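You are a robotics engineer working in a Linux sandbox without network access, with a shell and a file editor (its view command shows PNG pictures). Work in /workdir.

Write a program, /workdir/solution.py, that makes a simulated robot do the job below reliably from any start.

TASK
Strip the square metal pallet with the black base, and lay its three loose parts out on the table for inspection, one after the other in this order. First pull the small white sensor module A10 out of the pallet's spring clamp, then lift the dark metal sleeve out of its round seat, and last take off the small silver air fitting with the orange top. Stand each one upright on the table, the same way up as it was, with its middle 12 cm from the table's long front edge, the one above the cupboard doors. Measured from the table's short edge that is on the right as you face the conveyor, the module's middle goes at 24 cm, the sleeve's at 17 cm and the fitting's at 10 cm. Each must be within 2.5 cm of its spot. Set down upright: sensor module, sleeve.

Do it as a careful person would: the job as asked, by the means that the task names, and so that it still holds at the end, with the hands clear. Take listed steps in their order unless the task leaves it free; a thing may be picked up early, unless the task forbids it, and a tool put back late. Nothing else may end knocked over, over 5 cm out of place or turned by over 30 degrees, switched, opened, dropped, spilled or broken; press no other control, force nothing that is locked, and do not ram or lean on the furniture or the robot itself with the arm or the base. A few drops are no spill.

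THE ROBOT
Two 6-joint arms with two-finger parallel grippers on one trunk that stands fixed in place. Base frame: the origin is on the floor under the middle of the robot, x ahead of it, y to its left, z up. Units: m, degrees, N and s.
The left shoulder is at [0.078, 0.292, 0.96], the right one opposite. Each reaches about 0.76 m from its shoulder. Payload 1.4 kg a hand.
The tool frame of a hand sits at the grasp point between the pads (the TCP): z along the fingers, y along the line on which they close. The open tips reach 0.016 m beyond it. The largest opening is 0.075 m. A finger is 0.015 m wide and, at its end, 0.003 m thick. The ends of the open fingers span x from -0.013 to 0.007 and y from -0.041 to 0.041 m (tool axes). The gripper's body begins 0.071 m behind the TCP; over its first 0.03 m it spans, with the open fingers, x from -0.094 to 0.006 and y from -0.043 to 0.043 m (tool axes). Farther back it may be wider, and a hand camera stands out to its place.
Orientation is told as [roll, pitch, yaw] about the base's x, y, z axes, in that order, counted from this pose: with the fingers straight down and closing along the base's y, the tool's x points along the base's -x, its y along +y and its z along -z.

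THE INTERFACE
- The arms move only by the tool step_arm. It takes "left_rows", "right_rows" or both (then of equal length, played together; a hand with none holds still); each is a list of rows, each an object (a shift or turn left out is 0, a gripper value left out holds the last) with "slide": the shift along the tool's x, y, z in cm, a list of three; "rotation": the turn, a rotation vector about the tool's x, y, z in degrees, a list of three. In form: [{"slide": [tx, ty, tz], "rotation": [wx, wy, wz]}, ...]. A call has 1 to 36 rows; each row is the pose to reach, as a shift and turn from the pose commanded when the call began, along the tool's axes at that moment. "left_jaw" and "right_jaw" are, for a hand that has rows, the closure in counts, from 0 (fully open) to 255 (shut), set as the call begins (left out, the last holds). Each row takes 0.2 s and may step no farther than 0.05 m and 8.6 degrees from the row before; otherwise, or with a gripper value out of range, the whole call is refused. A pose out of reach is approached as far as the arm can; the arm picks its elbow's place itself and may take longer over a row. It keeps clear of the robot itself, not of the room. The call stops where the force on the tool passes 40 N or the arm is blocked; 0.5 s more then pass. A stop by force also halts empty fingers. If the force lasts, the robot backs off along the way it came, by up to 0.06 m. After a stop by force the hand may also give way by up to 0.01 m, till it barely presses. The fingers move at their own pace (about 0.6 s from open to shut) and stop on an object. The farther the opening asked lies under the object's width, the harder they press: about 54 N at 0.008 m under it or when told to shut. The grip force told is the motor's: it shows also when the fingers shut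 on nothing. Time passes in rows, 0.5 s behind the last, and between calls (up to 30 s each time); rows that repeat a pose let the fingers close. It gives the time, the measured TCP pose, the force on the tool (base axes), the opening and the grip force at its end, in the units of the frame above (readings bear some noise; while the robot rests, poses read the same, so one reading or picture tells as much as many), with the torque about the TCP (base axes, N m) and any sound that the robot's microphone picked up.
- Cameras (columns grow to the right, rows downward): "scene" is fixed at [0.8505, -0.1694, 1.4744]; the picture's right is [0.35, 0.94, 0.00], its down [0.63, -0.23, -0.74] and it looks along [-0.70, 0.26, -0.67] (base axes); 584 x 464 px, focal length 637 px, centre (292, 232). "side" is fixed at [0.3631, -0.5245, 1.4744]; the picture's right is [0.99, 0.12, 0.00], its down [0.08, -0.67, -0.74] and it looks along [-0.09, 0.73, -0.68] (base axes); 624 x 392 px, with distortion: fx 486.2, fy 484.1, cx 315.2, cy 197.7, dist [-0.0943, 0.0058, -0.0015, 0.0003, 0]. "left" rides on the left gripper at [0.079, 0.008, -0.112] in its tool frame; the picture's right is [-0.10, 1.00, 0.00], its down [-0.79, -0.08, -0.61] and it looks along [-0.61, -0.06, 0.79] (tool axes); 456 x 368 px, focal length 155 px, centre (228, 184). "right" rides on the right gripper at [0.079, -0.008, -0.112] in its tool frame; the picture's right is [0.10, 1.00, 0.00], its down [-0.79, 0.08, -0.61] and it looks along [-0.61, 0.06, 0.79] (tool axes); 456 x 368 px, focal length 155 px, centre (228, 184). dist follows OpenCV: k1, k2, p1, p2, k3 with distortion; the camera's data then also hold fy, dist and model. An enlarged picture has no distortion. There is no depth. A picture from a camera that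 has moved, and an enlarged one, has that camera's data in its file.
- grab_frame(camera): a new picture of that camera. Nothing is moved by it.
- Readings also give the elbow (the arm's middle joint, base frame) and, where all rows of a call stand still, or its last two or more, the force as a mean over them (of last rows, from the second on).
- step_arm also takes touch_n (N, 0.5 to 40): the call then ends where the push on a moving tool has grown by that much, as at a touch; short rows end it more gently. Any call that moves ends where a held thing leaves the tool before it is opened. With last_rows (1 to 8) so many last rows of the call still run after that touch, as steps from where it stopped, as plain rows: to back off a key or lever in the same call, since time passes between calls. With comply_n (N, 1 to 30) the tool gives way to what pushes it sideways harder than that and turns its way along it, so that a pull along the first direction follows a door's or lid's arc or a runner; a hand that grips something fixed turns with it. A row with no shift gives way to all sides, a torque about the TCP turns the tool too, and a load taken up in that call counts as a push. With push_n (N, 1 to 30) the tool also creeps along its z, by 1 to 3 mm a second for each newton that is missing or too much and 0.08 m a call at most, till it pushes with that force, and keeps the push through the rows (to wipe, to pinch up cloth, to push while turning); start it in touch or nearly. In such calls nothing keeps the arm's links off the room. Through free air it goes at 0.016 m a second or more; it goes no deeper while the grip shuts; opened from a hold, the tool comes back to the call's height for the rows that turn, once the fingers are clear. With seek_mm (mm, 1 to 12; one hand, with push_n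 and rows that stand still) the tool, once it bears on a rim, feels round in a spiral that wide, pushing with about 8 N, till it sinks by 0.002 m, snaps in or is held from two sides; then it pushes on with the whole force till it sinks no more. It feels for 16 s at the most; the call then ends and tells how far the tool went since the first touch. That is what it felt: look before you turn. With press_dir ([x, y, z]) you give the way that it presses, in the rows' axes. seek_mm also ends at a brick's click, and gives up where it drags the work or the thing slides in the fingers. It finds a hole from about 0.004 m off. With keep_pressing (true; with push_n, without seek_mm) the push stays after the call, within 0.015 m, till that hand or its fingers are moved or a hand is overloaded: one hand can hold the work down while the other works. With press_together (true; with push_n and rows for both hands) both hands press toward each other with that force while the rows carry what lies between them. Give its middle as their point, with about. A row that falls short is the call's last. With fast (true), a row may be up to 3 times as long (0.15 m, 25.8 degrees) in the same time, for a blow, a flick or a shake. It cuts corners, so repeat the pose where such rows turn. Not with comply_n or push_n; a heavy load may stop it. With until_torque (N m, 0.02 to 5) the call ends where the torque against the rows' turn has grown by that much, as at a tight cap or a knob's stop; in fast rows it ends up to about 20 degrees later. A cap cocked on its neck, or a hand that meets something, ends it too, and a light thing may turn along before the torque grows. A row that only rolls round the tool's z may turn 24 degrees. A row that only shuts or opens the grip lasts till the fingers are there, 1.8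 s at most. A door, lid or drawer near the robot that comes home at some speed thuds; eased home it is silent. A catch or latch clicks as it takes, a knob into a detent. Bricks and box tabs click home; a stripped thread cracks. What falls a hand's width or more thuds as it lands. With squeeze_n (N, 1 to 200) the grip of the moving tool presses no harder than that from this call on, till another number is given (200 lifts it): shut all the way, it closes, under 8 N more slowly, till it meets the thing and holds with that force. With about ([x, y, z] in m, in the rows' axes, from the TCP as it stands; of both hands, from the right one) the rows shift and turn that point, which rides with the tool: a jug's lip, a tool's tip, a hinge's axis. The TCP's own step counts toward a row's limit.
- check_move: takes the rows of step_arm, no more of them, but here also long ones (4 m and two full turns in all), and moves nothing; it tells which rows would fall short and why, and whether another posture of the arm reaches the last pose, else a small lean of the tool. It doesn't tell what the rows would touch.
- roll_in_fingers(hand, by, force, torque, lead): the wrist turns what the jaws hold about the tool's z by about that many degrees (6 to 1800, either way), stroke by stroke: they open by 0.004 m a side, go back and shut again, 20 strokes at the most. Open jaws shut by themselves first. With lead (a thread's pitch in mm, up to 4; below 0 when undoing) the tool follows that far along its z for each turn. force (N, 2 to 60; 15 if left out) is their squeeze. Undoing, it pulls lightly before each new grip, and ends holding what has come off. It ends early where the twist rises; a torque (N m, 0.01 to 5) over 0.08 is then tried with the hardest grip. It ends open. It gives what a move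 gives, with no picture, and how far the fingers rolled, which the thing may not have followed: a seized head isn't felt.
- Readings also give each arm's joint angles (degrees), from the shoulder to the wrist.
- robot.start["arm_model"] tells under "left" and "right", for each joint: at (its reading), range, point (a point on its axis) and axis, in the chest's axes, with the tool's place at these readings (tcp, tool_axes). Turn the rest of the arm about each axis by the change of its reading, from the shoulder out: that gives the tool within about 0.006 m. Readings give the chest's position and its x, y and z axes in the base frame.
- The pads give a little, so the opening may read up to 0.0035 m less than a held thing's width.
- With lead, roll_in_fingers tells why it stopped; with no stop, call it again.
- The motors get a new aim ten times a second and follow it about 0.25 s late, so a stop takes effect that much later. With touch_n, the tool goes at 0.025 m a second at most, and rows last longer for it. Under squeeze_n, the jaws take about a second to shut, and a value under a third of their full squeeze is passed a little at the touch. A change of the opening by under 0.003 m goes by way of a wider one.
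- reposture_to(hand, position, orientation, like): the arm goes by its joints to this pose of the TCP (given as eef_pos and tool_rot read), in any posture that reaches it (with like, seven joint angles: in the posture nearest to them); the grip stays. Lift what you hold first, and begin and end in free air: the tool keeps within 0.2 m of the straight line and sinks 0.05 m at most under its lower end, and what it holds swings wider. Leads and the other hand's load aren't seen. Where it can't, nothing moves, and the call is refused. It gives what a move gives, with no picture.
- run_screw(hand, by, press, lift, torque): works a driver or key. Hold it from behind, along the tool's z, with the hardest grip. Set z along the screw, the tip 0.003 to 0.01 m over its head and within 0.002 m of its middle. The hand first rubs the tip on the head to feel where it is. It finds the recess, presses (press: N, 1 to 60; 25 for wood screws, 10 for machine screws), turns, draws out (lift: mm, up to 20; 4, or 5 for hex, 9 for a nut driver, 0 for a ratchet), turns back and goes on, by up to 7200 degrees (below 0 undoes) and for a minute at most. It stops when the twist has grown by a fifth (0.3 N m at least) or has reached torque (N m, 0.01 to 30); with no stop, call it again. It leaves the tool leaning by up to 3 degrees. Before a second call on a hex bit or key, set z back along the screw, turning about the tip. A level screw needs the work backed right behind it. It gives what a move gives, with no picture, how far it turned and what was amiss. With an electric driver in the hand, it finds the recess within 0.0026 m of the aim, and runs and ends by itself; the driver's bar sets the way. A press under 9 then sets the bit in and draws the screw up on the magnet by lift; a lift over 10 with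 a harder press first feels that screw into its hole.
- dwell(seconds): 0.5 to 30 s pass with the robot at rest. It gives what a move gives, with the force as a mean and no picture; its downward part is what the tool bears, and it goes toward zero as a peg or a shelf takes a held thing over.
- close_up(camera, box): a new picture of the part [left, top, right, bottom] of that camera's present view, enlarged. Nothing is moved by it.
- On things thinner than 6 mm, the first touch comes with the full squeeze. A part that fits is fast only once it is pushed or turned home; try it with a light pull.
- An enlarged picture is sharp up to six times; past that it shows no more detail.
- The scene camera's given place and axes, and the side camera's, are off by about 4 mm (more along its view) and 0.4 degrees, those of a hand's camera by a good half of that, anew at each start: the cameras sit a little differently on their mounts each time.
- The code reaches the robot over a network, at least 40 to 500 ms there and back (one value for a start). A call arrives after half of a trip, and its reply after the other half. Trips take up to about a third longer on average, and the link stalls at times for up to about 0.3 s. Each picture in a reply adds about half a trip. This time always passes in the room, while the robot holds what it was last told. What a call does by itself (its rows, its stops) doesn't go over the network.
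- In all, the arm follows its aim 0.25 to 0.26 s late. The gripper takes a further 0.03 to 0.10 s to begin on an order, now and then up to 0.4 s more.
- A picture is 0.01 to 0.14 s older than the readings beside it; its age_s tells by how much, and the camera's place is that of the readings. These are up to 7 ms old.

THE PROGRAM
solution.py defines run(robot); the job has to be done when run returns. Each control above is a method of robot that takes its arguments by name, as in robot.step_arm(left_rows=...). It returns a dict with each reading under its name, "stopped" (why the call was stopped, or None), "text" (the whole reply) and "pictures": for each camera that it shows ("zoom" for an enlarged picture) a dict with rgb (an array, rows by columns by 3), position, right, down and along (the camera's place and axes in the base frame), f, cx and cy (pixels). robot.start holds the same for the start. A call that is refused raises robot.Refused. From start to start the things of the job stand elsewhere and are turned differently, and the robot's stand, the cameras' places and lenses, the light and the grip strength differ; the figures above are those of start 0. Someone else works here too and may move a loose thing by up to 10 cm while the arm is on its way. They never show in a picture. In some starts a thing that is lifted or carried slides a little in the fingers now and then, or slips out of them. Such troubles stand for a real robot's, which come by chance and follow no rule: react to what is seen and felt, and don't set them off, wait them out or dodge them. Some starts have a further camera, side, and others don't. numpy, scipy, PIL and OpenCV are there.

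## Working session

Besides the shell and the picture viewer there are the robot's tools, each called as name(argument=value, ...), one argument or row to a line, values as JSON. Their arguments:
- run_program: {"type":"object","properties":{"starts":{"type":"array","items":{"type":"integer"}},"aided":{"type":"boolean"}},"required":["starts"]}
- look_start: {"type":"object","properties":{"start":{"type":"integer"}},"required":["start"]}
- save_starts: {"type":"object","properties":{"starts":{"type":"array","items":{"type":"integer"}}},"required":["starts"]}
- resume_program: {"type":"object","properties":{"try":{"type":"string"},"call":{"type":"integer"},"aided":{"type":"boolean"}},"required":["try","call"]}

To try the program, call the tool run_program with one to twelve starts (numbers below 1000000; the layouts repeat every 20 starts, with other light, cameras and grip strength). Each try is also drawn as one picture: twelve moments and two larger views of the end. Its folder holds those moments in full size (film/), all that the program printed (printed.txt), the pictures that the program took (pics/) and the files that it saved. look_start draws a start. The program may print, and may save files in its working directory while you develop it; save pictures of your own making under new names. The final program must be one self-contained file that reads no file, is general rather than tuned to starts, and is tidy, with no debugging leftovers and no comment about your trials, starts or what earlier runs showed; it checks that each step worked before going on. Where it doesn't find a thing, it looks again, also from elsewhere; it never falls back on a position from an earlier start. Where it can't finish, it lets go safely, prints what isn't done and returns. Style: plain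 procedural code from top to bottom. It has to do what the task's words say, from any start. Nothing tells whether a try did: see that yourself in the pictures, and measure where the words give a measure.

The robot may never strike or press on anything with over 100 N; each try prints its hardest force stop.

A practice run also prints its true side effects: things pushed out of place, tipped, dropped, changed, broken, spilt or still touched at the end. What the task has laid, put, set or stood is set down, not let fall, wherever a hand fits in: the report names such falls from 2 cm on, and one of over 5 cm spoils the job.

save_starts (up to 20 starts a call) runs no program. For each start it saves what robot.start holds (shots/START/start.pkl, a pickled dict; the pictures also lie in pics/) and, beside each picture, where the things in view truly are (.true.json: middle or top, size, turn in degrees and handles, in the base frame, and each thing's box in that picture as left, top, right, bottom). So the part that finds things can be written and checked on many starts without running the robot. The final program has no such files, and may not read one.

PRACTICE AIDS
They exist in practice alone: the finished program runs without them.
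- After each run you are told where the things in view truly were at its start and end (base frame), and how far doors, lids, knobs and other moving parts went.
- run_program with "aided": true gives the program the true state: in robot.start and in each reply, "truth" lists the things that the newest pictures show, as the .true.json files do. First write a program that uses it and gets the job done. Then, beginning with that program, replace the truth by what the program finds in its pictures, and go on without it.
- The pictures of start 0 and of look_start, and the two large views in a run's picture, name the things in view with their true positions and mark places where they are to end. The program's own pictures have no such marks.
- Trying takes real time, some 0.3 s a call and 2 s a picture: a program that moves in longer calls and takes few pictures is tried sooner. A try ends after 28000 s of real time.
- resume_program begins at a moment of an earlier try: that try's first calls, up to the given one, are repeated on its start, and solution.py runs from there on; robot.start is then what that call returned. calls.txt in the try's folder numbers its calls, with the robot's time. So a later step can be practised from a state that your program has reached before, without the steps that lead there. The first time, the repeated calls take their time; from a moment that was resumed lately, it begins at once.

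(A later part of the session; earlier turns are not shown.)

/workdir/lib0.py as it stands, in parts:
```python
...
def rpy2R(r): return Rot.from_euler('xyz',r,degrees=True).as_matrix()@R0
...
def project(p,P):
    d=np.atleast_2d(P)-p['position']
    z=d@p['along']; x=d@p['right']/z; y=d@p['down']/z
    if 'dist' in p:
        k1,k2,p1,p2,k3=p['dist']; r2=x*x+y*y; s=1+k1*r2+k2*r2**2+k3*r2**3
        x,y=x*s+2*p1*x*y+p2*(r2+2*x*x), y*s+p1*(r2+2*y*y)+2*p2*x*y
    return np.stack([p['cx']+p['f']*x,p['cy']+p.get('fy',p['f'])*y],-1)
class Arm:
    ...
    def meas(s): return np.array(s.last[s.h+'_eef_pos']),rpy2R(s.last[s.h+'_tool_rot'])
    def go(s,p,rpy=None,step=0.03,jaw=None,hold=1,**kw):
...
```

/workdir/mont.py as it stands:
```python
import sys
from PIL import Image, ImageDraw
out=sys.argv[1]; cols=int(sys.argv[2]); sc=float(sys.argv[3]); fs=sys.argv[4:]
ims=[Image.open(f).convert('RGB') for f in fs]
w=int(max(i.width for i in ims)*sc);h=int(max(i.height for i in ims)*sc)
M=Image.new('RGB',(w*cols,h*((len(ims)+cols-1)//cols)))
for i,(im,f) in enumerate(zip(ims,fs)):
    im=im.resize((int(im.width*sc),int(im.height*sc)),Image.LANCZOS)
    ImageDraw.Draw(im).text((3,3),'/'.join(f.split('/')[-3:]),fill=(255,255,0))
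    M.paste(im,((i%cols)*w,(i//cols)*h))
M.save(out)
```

View /workdir/v1.png

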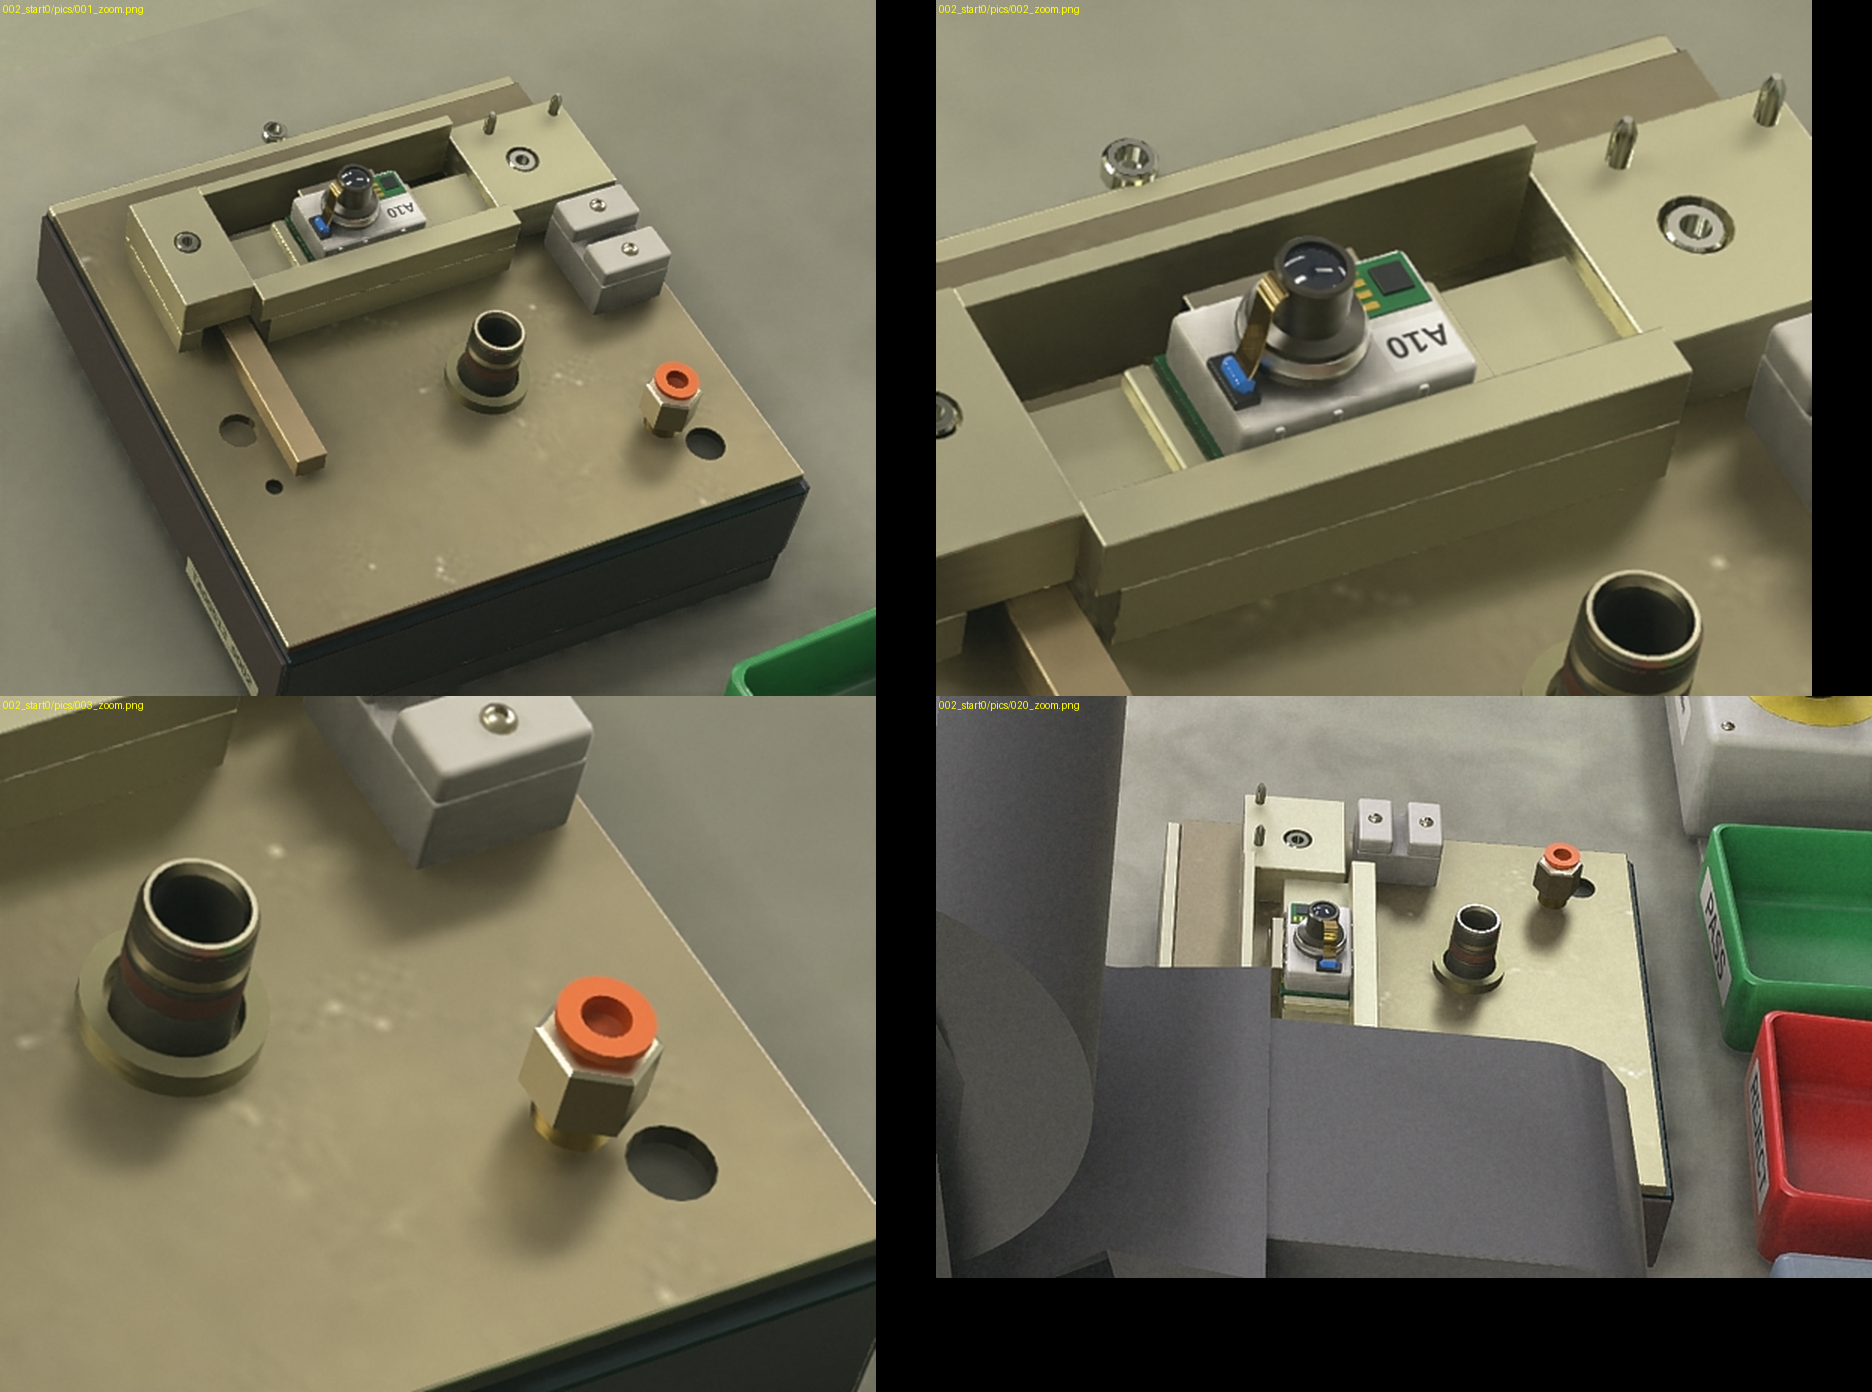

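View /workdir/v2.png

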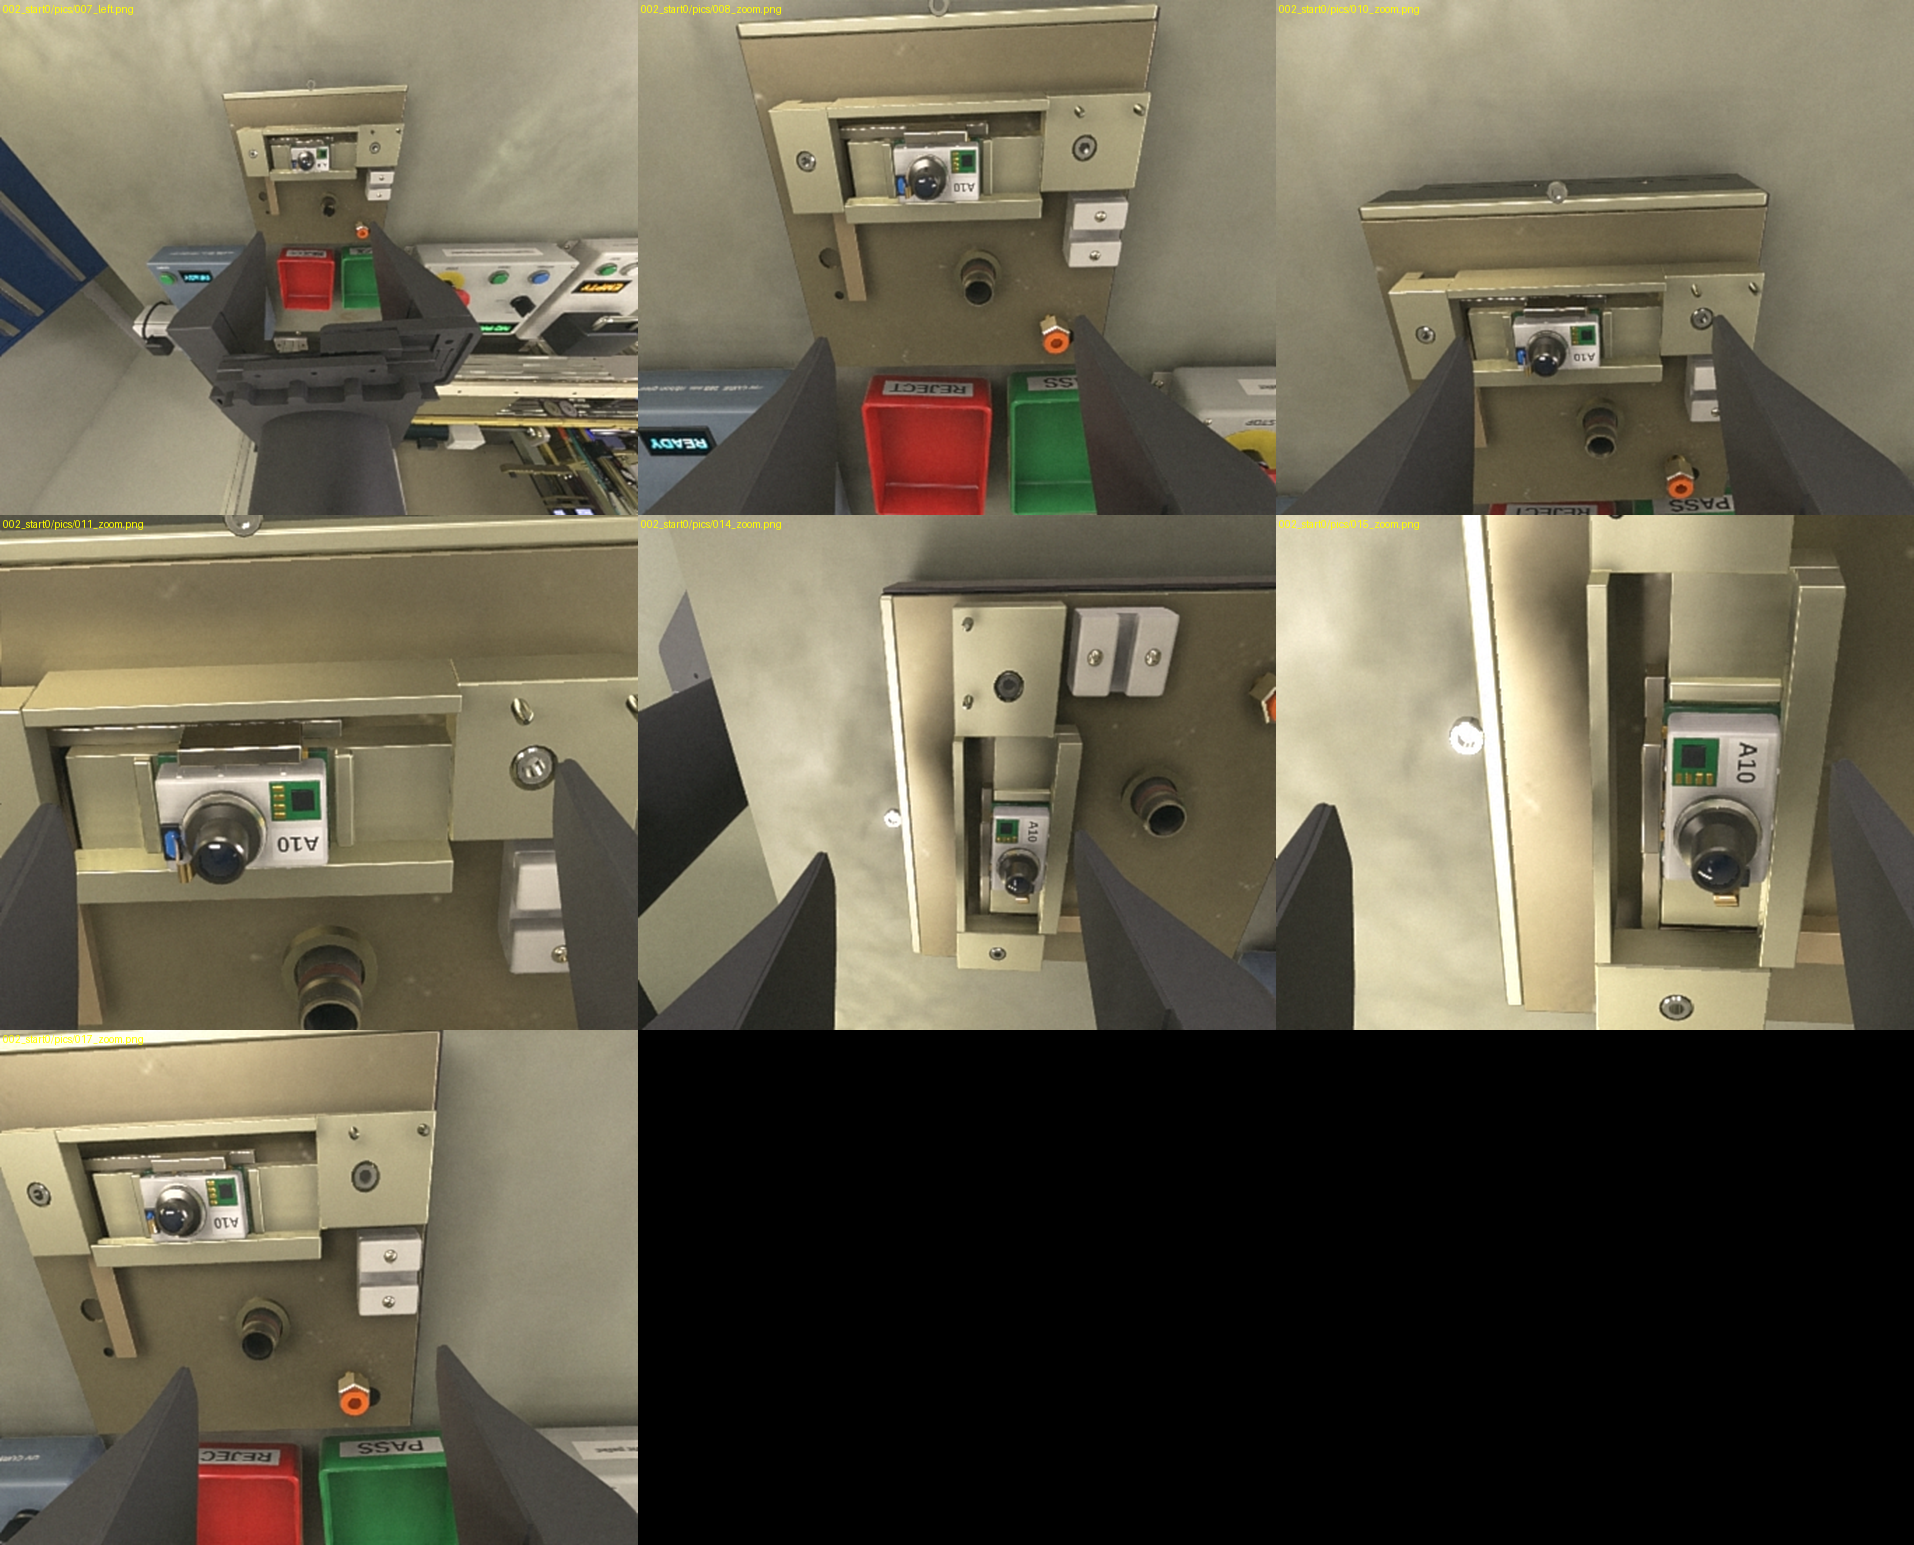

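```bash
cd /workdir; cat > kin.py <<'E'
import numpy as np, pickle
from scipy.spatial.transform import Rotation as Rot
from scipy.optimize import least_squares
from lib0 import *
S=pickle.load(open('/workdir/shots/0/start.pkl','rb'))
def fk(M,q,chest=np.array([0,0,0.96])):
    R=np.eye(3);t=np.zeros(3)
    for a,p,q0,qi in zip(M['axis'],M['point'],M['at'],q):
        Ri=Rot.from_rotvec(np.array(a)*np.radians(qi-q0)).as_matrix();p=np.array(p)
        t=t+R@(p-Ri@p);R=R@Ri
    return R@np.array(M['tcp'])+t+chest, R@np.array(M['tool_axes']).T
def ik(M,p,R,q0=None):
    idx=[0,1,3,4,5,6]; rg=np.array(M['range'])[idx]
    def full(x): q=np.zeros(7);q[idx]=x;return q
    def f(x):
        P,Q=fk(M,full(x)); return np.r_[P-p,0.2*Rot.from_matrix(Q@R.T).as_rotvec()]
    r=least_squares(f,np.array(M['at'] if q0 is None else q0)[idx],bounds=(rg[:,0],rg[:,1]))
    return full(r.x),np.linalg.norm(r.fun)
if __name__=='__main__':
    M=S['arm_model']['left']
    for name,p,yaws in [('mod',[.43,.146,.88],[0]),('mod up',[.43,.146,.93],[0]),('modgoal',[.41,-.03,.82],[0,-40]),('modgoal up',[.41,-.03,.93],[0,-40]),('fit',[.51,.15,.865],[0,-20]),('fit up',[.51,.15,.91],[0,-20]),('fitgoal',[.41,-.17,.815],[0,-50]),('fitgoal up',[.41,-.17,.90],[0,-50])]:
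        for yaw in yaws:
            for pitch in [0,-10,-20,-30,-40]:
                q,e=ik(M,np.array(p),rpy2R([0,pitch,yaw]))
                print(name,yaw,pitch,np.round(q[[0,1,3,4,5,6]]),round(e,4) if e>1e-4 else '')
E
python3 kin.py
```

```text
mod 0 0 [20. 41. 72. 67. 90. 20.] 
mod 0 -10 [22. 31. 86. 53. 94. 22.] 
mod 0 -20 [23. 23. 99. 39. 98. 22.] 
mod 0 -30 [ 25.  16. 111.  25. 102.  22.] 
mod 0 -40 [ 27.  11. 122.  10. 107.  22.] 
mod up 0 0 [20. 40. 62. 78. 90. 20.] 
mod up 0 -10 [22. 30. 78. 63. 94. 22.] 
mod up 0 -20 [23. 21. 91. 50. 98. 22.] 
mod up 0 -30 [ 25.  13. 104.  36. 102.  22.] 
mod up 0 -40 [ 27.   7. 115.  22. 107.  22.] 
modgoal 0 0 [40. 66. 39. 75. 90. 40.] 
modgoal 0 -10 [42. 54. 61. 58. 97. 42.] 
modgoal 0 -20 [ 45.  47.  75.  44. 104.  43.] 
modgoal 0 -30 [ 47.  41.  87.  30. 112.  43.] 
modgoal 0 -40 [ 50.  37.  98.  17. 120.  42.] 
modgoal -40 0 [43. 74. 23. 83. 90.  3.] 
modgoal -40 -10 [43. 55. 60. 55. 91.  3.] 
modgoal -40 -20 [43. 44. 80. 36. 91.  3.] 
modgoal -40 -30 [44. 37. 96. 18. 92.  3.] 
modgoal -40 -40 [ 44.  32. 109.  -1.  93.   3.] 
modgoal up 0 0 [40. 59. 29. 88. 90. 40.] 0.0176
modgoal up 0 -10 [42. 56. 32. 84. 97. 42.] 
modgoal up 0 -20 [ 45.  43.  56.  66. 104.  43.] 
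modgoal up 0 -30 [ 47.  35.  72.  52. 112.  43.] 
modgoal up 0 -40 [ 50.  29.  84.  39. 120.  42.] 
modgoal up -40 0 [43. 60. 27. 88. 90.  3.] 0.0236
modgoal up -40 -10 [43. 56. 32. 82. 91.  3.] 
modgoal up -40 -20 [43. 40. 63. 58. 91.  3.] 
modgoal up -40 -30 [44. 29. 82. 39. 92.  3.] 
modgoal up -40 -40 [44. 21. 97. 22. 93.  3.] 
fit 0 0 [17. 70. 22. 88. 90. 17.] 0.0015
fit 0 -10 [18. 51. 57. 63. 93. 18.] 
fit 0 -20 [19. 40. 77. 44. 96. 18.] 
fit 0 -30 [ 20.  32.  92.  27. 100.  18.] 
fit 0 -40 [ 22.  26. 105.  10. 104.  17.] 
fit -20 0 [19. 70. 22. 88. 90. -1.] 0.0027
fit -20 -10 [18. 51. 57. 62. 90. -1.] 
fit -20 -20 [18. 39. 78. 43. 89. -2.] 
fit -20 -30 [18. 31. 94. 25. 89. -1.] 
fit -20 -40 [ 18.  25. 107.   7.  89.  -1.] 
fit up 0 0 [17. 62. 27. 88. 90. 17.] 0.0129
fit up 0 -10 [18. 51. 46. 73. 93. 18.] 
fit up 0 -20 [19. 38. 69. 54. 96. 18.] 
fit up 0 -30 [ 20.  29.  86.  37. 100.  18.] 
fit up 0 -40 [ 22.  22. 100.  20. 104.  17.] 
fit up -20 0 [19. 62. 27. 88. 90. -1.] 0.0141
fit up -20 -10 [18. 51. 46. 73. 90. -1.] 
fit up -20 -20 [18. 38. 70. 52. 89. -2.] 
fit up -20 -30 [18. 28. 87. 34. 89. -1.] 
fit up -20 -40 [ 18.  21. 102.  17.  89.  -1.] 
fitgoal 0 0 [50. 80. 14. 74. 90. 52.] 0.0542
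fitgoal 0 -10 [52. 80. 14. 72. 98. 52.] 0.0376
fitgoal 0 -20 [ 55.  80.  14.  70. 106.  52.] 0.0215
fitgoal 0 -30 [ 57.  80.  14.  67. 115.  53.] 0.0061
fitgoal 0 -40 [ 60.  68.  40.  49. 124.  52.] 
fitgoal -50 0 [53. 80. 14. 72. 90.  3.] 0.065
fitgoal -50 -10 [53. 80. 14. 68. 91.  3.] 0.0381
fitgoal -50 -20 [53. 80. 14. 64. 91.  3.] 0.0111
fitgoal -50 -30 [54. 63. 49. 38. 92.  3.] 
fitgoal -50 -40 [54. 53. 72. 15. 92.  3.] 
fitgoal up 0 0 [50. 71. 14. 80. 90. 52.] 0.0676
fitgoal up 0 -10 [52. 71. 14. 78. 98. 52.] 0.0514
fitgoal up 0 -20 [ 54.  71.  14.  76. 106.  52.] 0.0353
fitgoal up 0 -30 [ 57.  71.  14.  73. 115.  52.] 0.0194
fitgoal up 0 -40 [ 59.  72.  14.  70. 124.  52.] 0.004
fitgoal up -50 0 [53. 71. 14. 78. 90.  3.] 0.0786
fitgoal up -50 -10 [53. 71. 14. 74. 91.  3.] 0.0518
fitgoal up -50 -20 [53. 71. 14. 70. 91.  3.] 0.0249
fitgoal up -50 -30 [54. 64. 27. 59. 92.  3.] 
fitgoal up -50 -40 [54. 47. 62. 30. 92.  3.] 
```

```bash
cd /workdir; cat > ex2.py <<'E'
def run(robot):
    s=robot.start
    T={t['name']:t for t in s['truth']}
    c=np.array(T['workpiece pallet']['centre']); c[2]=0.8
    log=[]
    L=Arm(robot,'left'); Rr=Arm(robot,'right')
    Rr.go([0.25,-0.40,1.0],[0,0,0])
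    L.go([0.25,0.45,0.99],[0,0,0])
    def zoom(cam,pts,mar,tag):
        p=s['pictures'][cam] if cam in('scene','side') else None
        if p is None:
            A=L if cam=='left' else Rr
            P,R=A.meas(); P0=np.array(s[cam+'_eef_pos']);Q0=rpy2R(s[cam+'_tool_rot']); p0=s['pictures'][cam]
            D=R@Q0.T
            p=dict(p0,position=P+D@(p0['position']-P0),right=D@p0['right'],down=D@p0['down'],along=D@p0['along'])
        uv=project(p,pts); h,w=s['pictures'][cam]['rgb'].shape[:2]
        box=[int(max(0,uv[:,0].min()-mar)),int(max(0,uv[:,1].min()-mar)),int(min(w,uv[:,0].max()+mar)),int(min(h,uv[:,1].max()+mar))]
        m=robot.close_up(camera=cam,box=box)
        log.append(dict(tag=tag,cam=cam,box=box,pic=m['pictures']['zoom'],read={k:v for k,v in (L.last if cam!='right' else Rr.last).items() if k not in('pictures',)},c=c))
    cor=c+np.array([[a,b,z] for a in(-.08,.08) for b in(-.08,.08) for z in(0.0,.07)])
    zoom('scene',cor,4,'pallet'); zoom('side',cor,4,'pallet')
    for d,rpy in [([0,0,.15],[0,-10,0]),([-.03,0,.115],[0,0,0]),([.03,0,.12],[0,-30,-20]),([.05,.05,.10],[0,-35,-15]),([0,0,.13],[0,-10,-70]),([-0.03,0,.12],[0,0,-130]),([0,0.02,.13],[0,-10,60]),([0.02,0,.13],[0,-20,0])]:
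        L.go(c+d,rpy)
        zoom('left',cor,6,'pallet')
        zoom('left',c+np.array([[a,b,z] for a in(-.05,-.01) for b in(-.04,.04) for z in(0.05,.09)]),6,'nest')
    # stiction
    p=c+[0.02,0,.13]
    for k in range(1,7): L.go(p+[0.0015*k,0,0])
    for k in range(1,7): L.go(p+[0.009,0.0015*k,0])
    for k in range(1,7): L.go(p+[0.009,0.009,-0.0015*k])
    for k in range(1,7): L.go(p+[0.009,0.009,-0.009+0.0015*k])
    L.go([0.38,0.0,0.93],[0,-20,-40])
    L.go([0.40,-0.05,0.85],[0,-30,-45])
    for jaw in(0,130,200,255):
        L.go(L.p,jaw=jaw,hold=3)
        P,R=L.meas()
        f=P+np.array([[a,b,z] for a in(-.03,.03) for b in(-.04,.04) for z in(-.03,.02)])@R.T
        zoom('left',f,0,'fingers%d'%jaw)
        if jaw in(0,200):
            f=P+np.array([[a,b,z] for a in(-.06,.03) for b in(-.04,.04) for z in(-.07,.02)])@R.T
            zoom('scene',f,0,'fingers');zoom('side',f,0,'fingers')
    L.go([0.38,0.0,0.95],[0,-20,-40])
    pickle.dump(log,open('log.pkl','wb'))
E
cat lib0.py ex2.py > solution.py
```

```text
(no output)
```

run_program(
  starts=[3,1],
  aided=true,
)

```text
start 3: the program ran to its end; ended at 57 s after 67 calls; force stops 0; side effects: none; picture: runs/003_start3/film.png
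truly, at the start (base frame, m): sensor module middle [0.43, 0.146, 0.872], turned -90.0 degrees; machine table front strip top [0.418, 0.9, 0.8], turned -90.0 degrees; worn lens sleeve middle [0.481, 0.162, 0.858], turned -90.0 degrees; air fitting middle [0.51, 0.2, 0.857], turned -90.0 degrees; nest jaw middle [0.44, 0.115, 0.852], slid to 0.0004 (shut 0.0, open 0.006); workpiece pallet middle [0.46, 0.15, 0.835], turned -90.0 degrees; emergency stop button middle [0.61, 0.328, 0.881], slid to 0.0 (shut 0.0, open 0.007); feed button middle [0.594, 0.395, 0.855], slid to -0.0 (shut 0.0, open 0.003); green pass box middle [0.63, 0.225, 0.817], turned -88.0 degrees; timer dial middle [0.594, 0.02, 0.859], turned to -60.0 degrees (shut -60.0, open 60.0); start button middle [0.592, -0.075, 0.853], slid to -0.0 (shut 0.0, open 0.003); red reject box middle [0.634, 0.125, 0.817], turned -93.0 degrees; return button middle [0.594, 0.448, 0.855], slid to -0.0 (shut 0.0, open 0.003); main switch middle [0.7, 0.328, 0.862], turned to 90.0 degrees (shut 0.0, open 90.0); nest switch middle [0.645, 0.45, 0.861], turned to 0.0 degrees (shut 0.0, open 90.0); curing box middle [0.665, -0.025, 0.828], turned -90.0 degrees
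truly, at the end (base frame, m): sensor module middle [0.43, 0.146, 0.872], turned -90.0 degrees; machine table front strip top [0.418, 0.9, 0.8], turned -90.0 degrees; worn lens sleeve middle [0.481, 0.162, 0.858], turned -90.0 degrees; air fitting middle [0.51, 0.2, 0.857], turned -90.0 degrees; nest jaw middle [0.44, 0.115, 0.852], slid to 0.0004 (shut 0.0, open 0.006); workpiece pallet middle [0.46, 0.15, 0.835], turned -90.0 degrees; timer dial middle [0.594, 0.02, 0.859], turned to -60.0 degrees (shut -60.0, open 60.0); red reject box middle [0.634, 0.125, 0.817], turned -93.0 degrees; start button middle [0.592, -0.075, 0.853], slid to -0.0 (shut 0.0, open 0.003); green pass box middle [0.63, 0.225, 0.817], turned -88.0 degrees; emergency stop button middle [0.61, 0.328, 0.881], slid to 0.0 (shut 0.0, open 0.007); curing box lid middle [0.699, -0.025, 0.884], turned to -0.0 degrees (shut 0.0, open 105.0); curing box middle [0.665, -0.025, 0.828], turned -90.0 degrees; feed button middle [0.594, 0.395, 0.855], slid to -0.0 (shut 0.0, open 0.003); main switch middle [0.7, 0.328, 0.862], turned to 90.0 degrees (shut 0.0, open 90.0); return button middle [0.594, 0.448, 0.855], slid to -0.0 (shut 0.0, open 0.003)
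truly, parts that move: nest jaw slides from 0 (shut) to 6 (open) mm: 0.4 at the start, 0.4 to 0.4 on the way, 0.4 at the end; emergency stop button slides from 0 (shut) to 7 (open) mm: 0 at the start, 0 to 0 on the way, 0 at the end; feed button slides from 0 (shut) to 3 (open) mm: -0 at the start, -0 to -0 on the way, -0 at the end; timer dial turns from -60 (shut) to 60 (open) degrees: -60 at the start, -60 to -60 on the way, -60 at the end; start button slides from 0 (shut) to 3 (open) mm: -0 at the start, -0 to -0 on the way, -0 at the end; return button slides from 0 (shut) to 3 (open) mm: -0 at the start, -0 to -0 on the way, -0 at the end; main switch turns from 0 (shut) to 90 (open) degrees: 90 at the start, 90 to 90 on the way, 90 at the end; nest switch turns from 0 (shut) to 90 (open) degrees: 0 at the start, 0 to 0 on the way, 0 at the end
2 None []
left cmd [0.489  0.159  0.9225] [  0. -20.   0.] got [0.4319, 0.139, 0.9138] [-1.1, -0.2, -145.2] F [-1.4, 0.4, 0.8] op 0.075 gf 0.0 q [29.1, 26.9, 0.0, 86.2, 67.9, 90.3, -116.1] t 41.2 None []
left cmd [0.489 0.159 0.924] [  0. -20.   0.] got [0.4318, 0.139, 0.9138] [-1.1, -0.2, -145.2] F [-2.1, 0.6, 0.0] op 0.075 gf 0.0 q [29.1, 26.9, 0.0, 86.2, 67.9, 90.3, -116.1] t 42.1 None []
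left cmd [0.489  0.159  0.9255] [  0. -20.   0.] got [0.4314, 0.1387, 0.9139] [-1.2, -0.3, -145.3] F [-2.3, 0.4, -0.1] op 0.075 gf 0.0 q [29.2, 26.9, 0.0, 86.2, 68.0, 90.3, -116.1] t 43.1 None []
left cmd [0.489 0.159 0.927] [  0. -20.   0.] got [0.4301, 0.139, 0.9141] [-1.5, -0.4, -145.3] F [-2.6, 1.7, -0.5] op 0.075 gf 0.1 q [29.2, 26.9, 0.0, 86.1, 68.4, 90.3, -116.1] t 44.1 None []
left cmd [0.489  0.159  0.9285] [  0. -20.   0.] got [0.4293, 0.1392, 0.914] [-1.6, -0.5, -145.3] F [-1.2, 0.7, -1.3] op 0.075 gf 0.1 q [29.2, 26.9, 0.0, 86.1, 68.6, 90.3, -116.1] t 45.1 None []
left cmd [0.489 0.159 0.93 ] [  0. -20.   0.] got [0.4289, 0.1393, 0.9145] [-1.7, -0.6, -145.4] F [-1.6, 1.9, -0.7] op 0.075 gf 0.0 q [29.3, 26.9, 0.0, 86.1, 68.8, 90.3, -116.1] t 46.1 None []
left cmd [0.38 0.   0.93] [  0. -20. -40.] got [0.4298, 0.142, 0.9153] [-2.0, -0.3, -146.3] F [3.4, -2.3, 0.0] op 0.075 gf 0.0 q [29.0, 26.8, 0.0, 86.1, 69.0, 90.7, -117.2] t 46.9 None []
left cmd [ 0.4  -0.05  0.85] [  0. -30. -45.] got [0.4244, 0.1439, 0.9071] [-2.7, -1.2, -146.2] F [6.3, -2.8, 0.6] op 0.075 gf 0.0 q [28.9, 26.8, 0.0, 87.8, 68.3, 90.2, -117.3] t 47.6 None []
left cmd [ 0.4  -0.05  0.85] [  0. -30. -45.] got [0.4245, 0.1442, 0.907] [-2.8, -1.2, -146.2] F [3.6, -1.5, 0.4] op 0.075 gf 0.1 q [28.9, 26.8, 0.0, 87.9, 68.3, 90.2, -117.3] t 49.0 None []
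left cmd [ 0.4  -0.05  0.85] [  0. -30. -45.] got [0.4243, 0.144, 0.907] [-2.8, -1.2, -146.5] F [1.5, 0.4, -0.4] op 0.037 gf 0.0 q [28.9, 26.8, 0.0, 87.8, 68.4, 90.3, -117.6] t 51.2 None []
left cmd [ 0.4  -0.05  0.85] [  0. -30. -45.] got [0.4243, 0.1443, 0.9065] [-2.8, -1.3, -146.4] F [2.1, -1.2, 0.9] op 0.016 gf 0.1 q [28.8, 26.8, 0.0, 88.0, 68.3, 90.1, -117.6] t 52.9 None []
left cmd [ 0.4  -0.05  0.85] [  0. -30. -45.] got [0.4241, 0.1439, 0.9067] [-2.9, -1.1, -146.4] F [2.3, -1.7, 0.0] op 0.0 gf 44.5 q [29.0, 26.8, 0.0, 88.0, 68.3, 90.3, -117.5] t 54.8 None []
left cmd [0.38 0.   0.95] [  0. -20. -40.] got [0.4322, 0.1195, 1.02] [0.4, 8.8, -142.2] F [-2.8, 2.9, -1.6] op 0.0 gf 45.2 q [35.0, 26.3, 0.0, 64.9, 85.8, 98.3, -107.5] t 56.5 None []

start 1: the program ran to its end; ended at 58 s after 67 calls; force stops 0; side effects: none; picture: runs/003_start1/film.png
truly, at the start (base frame, m): sensor module middle [0.43, 0.096, 0.872], turned -90.0 degrees; machine table front strip top [0.418, 0.85, 0.8], turned -90.0 degrees; worn lens sleeve middle [0.481, 0.112, 0.858], turned -90.0 degrees; air fitting middle [0.51, 0.15, 0.857], turned -90.0 degrees; nest jaw middle [0.44, 0.065, 0.852], slid to 0.0004 (shut 0.0, open 0.006); workpiece pallet middle [0.46, 0.1, 0.835], turned -90.0 degrees; start button middle [0.592, -0.125, 0.853], slid to -0.0 (shut 0.0, open 0.003); timer dial middle [0.594, -0.03, 0.859], turned to -60.0 degrees (shut -60.0, open 60.0); test button middle [0.592, 0.495, 0.843], slid to -0.0 (shut 0.0, open 0.003); return button middle [0.594, 0.398, 0.855], slid to -0.0 (shut 0.0, open 0.003); store button middle [0.592, 0.528, 0.843], slid to -0.0 (shut 0.0, open 0.003); feed button middle [0.594, 0.345, 0.855], slid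 to -0.0 (shut 0.0, open 0.003); trim dial middle [0.6, 0.582, 0.849], turned to 0.0 degrees (shut -90.0, open 90.0); curing box middle [0.665, -0.075, 0.828], turned -90.0 degrees; curing box lid middle [0.699, -0.075, 0.884], turned to -0.0 degrees (shut 0.0, open 105.0); red reject box middle [0.634, 0.075, 0.817], turned -93.0 degrees
truly, at the end (base frame, m): sensor module middle [0.43, 0.096, 0.872], turned -90.0 degrees; machine table front strip top [0.418, 0.85, 0.8], turned -90.0 degrees; worn lens sleeve middle [0.481, 0.112, 0.858], turned -90.0 degrees; air fitting middle [0.51, 0.15, 0.857], turned -90.0 degrees; nest jaw middle [0.44, 0.065, 0.852], slid to 0.0004 (shut 0.0, open 0.006); workpiece pallet middle [0.46, 0.1, 0.835], turned -90.0 degrees; timer dial middle [0.594, -0.03, 0.859], turned to -60.0 degrees (shut -60.0, open 60.0); red reject box middle [0.634, 0.075, 0.817], turned -93.0 degrees; start button middle [0.592, -0.125, 0.853], slid to -0.0 (shut 0.0, open 0.003); green pass box middle [0.63, 0.175, 0.817], turned -88.0 degrees; emergency stop button middle [0.61, 0.278, 0.881], slid to 0.0 (shut 0.0, open 0.007); curing box middle [0.665, -0.075, 0.828], turned -90.0 degrees; curing box lid middle [0.699, -0.075, 0.884], turned to -0.0 degrees (shut 0.0, open 105.0); feed button middle [0.594, 0.345, 0.855], slid to -0.0 (shut 0.0, open 0.003); main switch middle [0.7, 0.278, 0.862], turned to 90.0 degrees (shut 0.0, open 90.0); return button middle [0.594, 0.398, 0.855], slid to -0.0 (shut 0.0, open 0.003)
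truly, parts that move: nest jaw slides from 0 (shut) to 6 (open) mm: 0.4 at the start, 0.4 to 0.4 on the way, 0.4 at the end; start button slides from 0 (shut) to 3 (open) mm: -0 at the start, -0 to -0 on the way, -0 at the end; timer dial turns from -60 (shut) to 60 (open) degrees: -60 at the start, -60 to -60 on the way, -60 at the end; test button slides from 0 (shut) to 3 (open) mm: -0 at the start, -0 to -0 on the way, -0 at the end; return button slides from 0 (shut) to 3 (open) mm: -0 at the start, -0 to -0 on the way, -0 at the end; store button slides from 0 (shut) to 3 (open) mm: -0 at the start, -0 to -0 on the way, -0 at the end; feed button slides from 0 (shut) to 3 (open) mm: -0 at the start, -0 to -0 on the way, -0 at the end; trim dial turns from -90 (shut) to 90 (open) degrees: 0 at the start, 0 to 0 on the way, 0 at the end
 [0.489  0.109  0.9225] [  0. -20.   0.] got [0.4315, 0.0885, 0.9154] [-1.3, -0.2, -151.5] F [-1.5, 0.7, 1.2] op 0.0749 gf 0.0 q [35.1, 32.2, 0.0, 77.9, 71.2, 90.4, -116.4] t 41.8 None []
left cmd [0.489 0.109 0.924] [  0. -20.   0.] got [0.4315, 0.0888, 0.9155] [-1.4, -0.2, -151.5] F [-0.6, 0.6, 0.3] op 0.0749 gf 0.0 q [35.1, 32.2, 0.0, 77.9, 71.3, 90.4, -116.4] t 42.8 None []
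left cmd [0.489  0.109  0.9255] [  0. -20.   0.] got [0.4305, 0.089, 0.9154] [-1.5, -0.3, -151.5] F [-2.2, 2.7, -0.3] op 0.0749 gf 0.0 q [35.1, 32.2, 0.0, 77.9, 71.4, 90.4, -116.4] t 43.8 None []
left cmd [0.489 0.109 0.927] [  0. -20.   0.] got [0.4301, 0.0889, 0.9154] [-1.6, -0.3, -151.5] F [-2.0, 1.4, -0.1] op 0.0749 gf 0.1 q [35.2, 32.2, 0.0, 77.9, 71.5, 90.4, -116.4] t 44.8 None []
left cmd [0.489  0.109  0.9285] [  0. -20.   0.] got [0.4288, 0.0895, 0.9156] [-1.9, -0.5, -151.6] F [-2.5, 2.8, -1.5] op 0.0749 gf 0.0 q [35.2, 32.2, 0.0, 77.8, 71.9, 90.4, -116.4] t 45.8 None []
left cmd [0.489 0.109 0.93 ] [  0. -20.   0.] got [0.4289, 0.0894, 0.9169] [-1.9, -0.5, -151.6] F [-2.4, 2.5, -1.5] op 0.0749 gf 0.0 q [35.2, 32.2, 0.0, 77.6, 72.2, 90.4, -116.4] t 46.8 None []
left cmd [0.38 0.   0.93] [  0. -20. -40.] got [0.4292, 0.092, 0.9175] [-2.4, -0.4, -152.3] F [-0.3, 0.3, 0.2] op 0.0749 gf 0.0 q [35.0, 32.2, 0.0, 77.5, 72.7, 90.7, -117.3] t 47.6 None []
left cmd [ 0.4  -0.05  0.85] [  0. -30. -45.] got [0.4256, 0.0934, 0.9085] [-2.8, -1.0, -152.2] F [2.3, -2.1, 1.1] op 0.0749 gf 0.2 q [35.0, 32.2, 0.0, 79.5, 71.3, 90.4, -117.3] t 48.4 None []
left cmd [ 0.4  -0.05  0.85] [  0. -30. -45.] got [0.4256, 0.0935, 0.9084] [-2.8, -1.0, -152.2] F [2.1, -0.8, 1.1] op 0.0749 gf 0.1 q [35.0, 32.2, 0.0, 79.5, 71.4, 90.4, -117.3] t 49.8 None []
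left cmd [ 0.4  -0.05  0.85] [  0. -30. -45.] got [0.4253, 0.0936, 0.9082] [-2.8, -1.2, -152.1] F [1.6, -1.9, 1.0] op 0.0369 gf 0.2 q [34.9, 32.2, 0.0, 79.5, 71.4, 90.2, -117.3] t 52.0 None []
left cmd [ 0.4  -0.05  0.85] [  0. -30. -45.] got [0.4249, 0.0938, 0.9075] [-2.9, -1.3, -152.2] F [1.3, -0.9, 0.8] op 0.016 gf 0.1 q [34.9, 32.2, 0.0, 79.6, 71.4, 90.2, -117.3] t 53.7 None []
left cmd [ 0.4  -0.05  0.85] [  0. -30. -45.] got [0.4249, 0.0938, 0.9074] [-2.9, -1.3, -152.2] F [0.8, -1.2, 0.0] op 0.0 gf 41.7 q [34.9, 32.2, 0.0, 79.6, 71.4, 90.2, -117.3] t 55.8 None []
left cmd [0.38 0.   0.95] [  0. -20. -40.] got [0.4322, 0.0711, 1.0093] [-0.1, 7.7, -148.6] F [3.1, -3.0, 1.5] op 0.0 gf 41.8 q [39.8, 32.9, 0.0, 57.0, 87.7, 97.4, -108.9] t 57.7 None []
```

```bash
cd /workdir; head -12 runs/003_start3/printed.txt | cut -c1-230; ls runs/003_start3 runs/003_start3/pics | tr '\n' ' '; python3 - <<'E'
import pickle
L=pickle.load(open('/workdir/runs/003_start3/log.pkl','rb'))
for i,l in enumerate(L): print(i,l['tag'],l['cam'],l['box'],l['pic']['f'],l['pic']['rgb'].shape)
print(L[14]['read']['text']); print(list(L[14]['read']))
E
```

```text
right cmd [ 0.25 -0.4   1.  ] [0. 0. 0.] got [0.2488, -0.401, 1.0004] [-0.7, 0.1, -0.1] F [-1.6, 2.4, -1.7] op 0.075 gf 0.1 q [-23.0, -4.0, 0.0, 103.9, 80.0, 90.7, -23.0] t 3.0 None []
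left cmd [0.25 0.45 0.99] [0. 0. 0.] got [0.2481, 0.4499, 0.9914] [0.7, 0.2, 0.2] F [-1.6, -1.4, -0.7] op 0.075 gf 0.0 q [-32.5, 0.7, 0.0, 101.3, 77.8, 90.7, -32.4] t 5.6 None []
left cmd [0.46 0.15 0.95] [  0. -10.   0.] got [0.4594, 0.1509, 0.9524] [-0.5, -10.1, -0.1] F [-3.0, 1.9, -1.1] op 0.075 gf 0.1 q [19.6, 36.0, 0.0, 62.4, 71.8, 92.9, 19.3] t 9.2 None []
left cmd [0.43  0.15  0.915] [0. 0. 0.] got [0.4335, 0.1517, 0.9197] [0.0, -1.0, 0.0] F [-0.2, 0.1, 1.2] op 0.075 gf 0.0 q [19.7, 39.2, 0.0, 65.4, 74.4, 90.4, 19.7] t 10.6 None []
left cmd [0.49 0.15 0.92] [ -0. -30. -20.] got [0.4896, 0.1488, 0.9168] [-0.1, -29.1, -19.7] F [2.6, -2.4, 0.0] op 0.075 gf 0.1 q [19.3, 24.7, 0.0, 90.9, 35.4, 89.7, -0.3] t 12.8 None []
left cmd [0.51 0.2  0.9 ] [  0. -35. -15.] got [0.5097, 0.2017, 0.8956] [0.0, -34.3, -14.5] F [2.0, -0.5, -0.2] op 0.075 gf 0.2 q [12.0, 23.0, 0.0, 100.3, 22.4, 88.6, -2.0] t 14.3 None []
left cmd [0.46 0.15 0.93] [  0. -10. -70.] got [0.4592, 0.1517, 0.9312] [0.2, -10.2, -69.7] F [-10.0, 4.2, -3.5] op 0.075 gf 0.0 q [21.8, 35.6, 0.0, 67.9, 69.6, 82.6, -47.4] t 17.1 None []
left cmd [0.43 0.15 0.92] [   0.    0. -130.] got [0.4296, 0.1506, 0.9161] [-0.6, -0.5, -129.2] F [3.8, -1.4, 0.5] op 0.075 gf 0.0 q [28.1, 27.4, 0.0, 85.0, 68.3, 89.6, -101.2] t 19.9 None []
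left cmd [0.46 0.17 0.93] [  0. -10.  60.] got [0.4339, 0.1484, 0.917] [-1.6, -0.5, -145.1] F [4.5, -2.0, 0.9] op 0.075 gf 0.1 q [27.8, 26.8, 0.0, 85.6, 69.2, 90.3, -117.4] t 21.3 None []
left cmd [0.48 0.15 0.93] [  0. -20.   0.] got [0.4339, 0.1484, 0.917] [-1.6, -0.5, -145.1] F [4.0, -2.6, 0.3] op 0.075 gf 0.1 q [27.8, 26.8, 0.0, 85.6, 69.2, 90.3, -117.4] t 22.3 None []
left cmd [0.4815 0.15   0.93  ] [  0. -20.   0.] got [0.4321, 0.1478, 0.9168] [-1.7, -0.6, -145.3] F [4.8, -2.6, -0.2] op 0.075 gf 0.0 q [27.9, 26.6, 0.0, 86.0, 69.2, 90.3, -117.3] t 23.5 None []
left cmd [0.483 0.15  0.93 ] [  0. -20.   0.] got [0.4312, 0.1477, 0.9171] [-1.7, -0.6, -145.3] F [3.9, -2.2, 1.3] op 0.075 gf 0.0 q [28.0, 26.4, 0.0, 86.2, 69.2, 90.3, -117.3] t 24.5 None []
runs/003_start3: calls.txt film film.png log.pkl pics printed.txt solution.py  runs/003_start3/pics: 000_left.json 000_left.png 000_right.json 000_right.png 000_scene.json 000_scene.png 000_side.json 000_side.png 004_zoom.json 004_zoom.png 005_zoom.json 005_zoom.png 007_zoom.json 007_zoom.png 008_zoom.json 008_zoom.png 011_zoom.json 011_zoom.png 012_zoom.json 012_zoom.png 014_zoom.json 014_zoom.png 015_zoom.json 015_zoom.png 017_zoom.json 017_zoom.png 018_zoom.json 018_zoom.png 021_zoom.json 021_zoom.png 022_zoom.json 022_zoom.png 024_zoom.json 024_zoom.png 025_zoom.json 025_zoom.png 027_zoom.json 027_zoom.png 028_zoom.json 028_zoom.png 031_zoom.json 031_zoom.png 032_zoom.json 032_zoom.png 064_zoom.json 064_zoom.png 065_zoom.json 065_zoom.png 066_zoom.json 066_zoom.png 069_zoom.json 069_zoom.png 071_zoom.json 071_zoom.png 072_zoom.json 072_zoom.png 073_zoom.json 073_zoom.png 075_zoom.json 075_zoom.png 0 pallet scene [284, 287, 460, 464] 1671.0 (464, 584, 3)
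1 pallet side [366, 175, 478, 282] 1733.8 (388, 624, 3)
2 pallet left [122, 23, 316, 186] 349.0 (368, 456, 3)
3 nest left [171, 70, 269, 142] 719.3 (368, 456, 3)
4 pallet left [130, 76, 313, 223] 385.2 (368, 456, 3)
5 nest left [175, 116, 271, 183] 734.3 (368, 456, 3)
6 pallet left [20, 0, 347, 180] 215.6 (368, 456, 3)
7 nest left [107, 0, 262, 148] 384.4 (368, 456, 3)
8 pallet left [0, 0, 266, 189] 265.0 (368, 456, 3)
9 nest left [0, 3, 181, 172] 336.6 (368, 456, 3)
10 pallet left [136, 11, 340, 199] 302.6 (368, 456, 3)
11 nest left [171, 80, 232, 182] 557.7 (368, 456, 3)
12 pallet left [133, 0, 363, 216] 263.4 (368, 456, 3)
13 nest left [178, 103, 273, 200] 586.5 (368, 456, 3)
14 pallet left [138, 0, 368, 213] 267.1 (368, 456, 3)
15 nest left [175, 110, 273, 198] 646.4 (368, 456, 3)
16 pallet left [138, 0, 368, 213] 267.1 (368, 456, 3)
17 nest left [175, 110, 273, 198] 646.4 (368, 456, 3)
18 fingers0 left [158, 133, 287, 230] 546.4 (368, 456, 3)
19 fingers scene [321, 209, 432, 344] 2190.8 (464, 584, 3)
20 fingers side [367, 144, 442, 220] 2455.8 (388, 624, 3)
21 fingers130 left [158, 133, 287, 230] 546.4 (368, 456, 3)
22 fingers200 left [158, 133, 287, 230] 546.4 (368, 456, 3)
23 fingers scene [322, 210, 432, 344] 2207.2 (464, 584, 3)
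24 fingers side [367, 144, 442, 220] 2455.8 (388, 624, 3)
25 fingers255 left [158, 133, 287, 230] 546.4 (368, 456, 3)
time_s: 21.3
left_eef_pos: [0.4339, 0.1484, 0.917]
left_tool_rot: [-1.6, -0.5, -145.1]
left_wrist_force: [4.5, -2.0, 0.9]
left_moment: [-0.05, -0.01, 0.01]
left_opening: 0.075
left_grasp_force: 0.1
left_joint angles: [27.8, 26.8, 0.0, 85.6, 69.2, 90.3, -117.4]
left_elbow: [0.1832, 0.2351, 1.1959]
left hand out of reach, approached as far as the arm can: row 3 (row 3: joint 6 at its end (1 is at the shoulder); short by 0.002 m and 5.0 degrees)
right_eef_pos: [0.2493, -0.4014, 1.0007]
right_tool_rot: [-0.7, 0.0, -0.1]
right_wrist_force: [-0.8, 1.3, -0.5]
right_moment: [-0.06, 0.0, -0.02]
right_opening: 0.075
right_grasp_force: 0.1
right_joint angles: [-23.1, -4.0, 0.0, 103.8, 80.0, 90.6, -23.0]
right_elbow: [0.0611, -0.301, 1.2231]
left joints allow a turn about the tool's z of: [0.0, -240.0]
chest position: [0.0, -0.0001, 0.96]
chest axes: [[1.0, 0.0, 0.0], [0.0, 1.0, 0.0], [0.0, 0.0, 1.0]]
['stopped', 'text', 'time_s', 'left_eef_pos', 'left_tool_rot', 'left_wrist_force', 'left_moment', 'left_opening', 'left_grasp_force', 'left_joint angles', 'left_elbow', 'left hand out of reach, approached as far as the arm can', 'right_eef_pos', 'right_tool_rot', 'right_wrist_force', 'right_moment', 'right_opening', 'right_grasp_force', 'right_joint angles', 'right_elbow', "left joints allow a turn about the tool's z of", 'chest position', 'chest axes', 'truth']
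```

```bash
cd /workdir; P=runs/003_start3/pics; python3 mont.py v1.png 4 1.0 $P/064_zoom.png $P/069_zoom.png $P/071_zoom.png $P/075_zoom.png $P/065_zoom.png $P/066_zoom.png $P/072_zoom.png $P/073_zoom.png; python3 mont.py v2.png 4 1.0 $P/007_zoom.png $P/011_zoom.png $P/014_zoom.png $P/017_zoom.png $P/021_zoom.png $P/022_zoom.png $P/024_zoom.png $P/025_zoom.png
```

```text
(no output)
```

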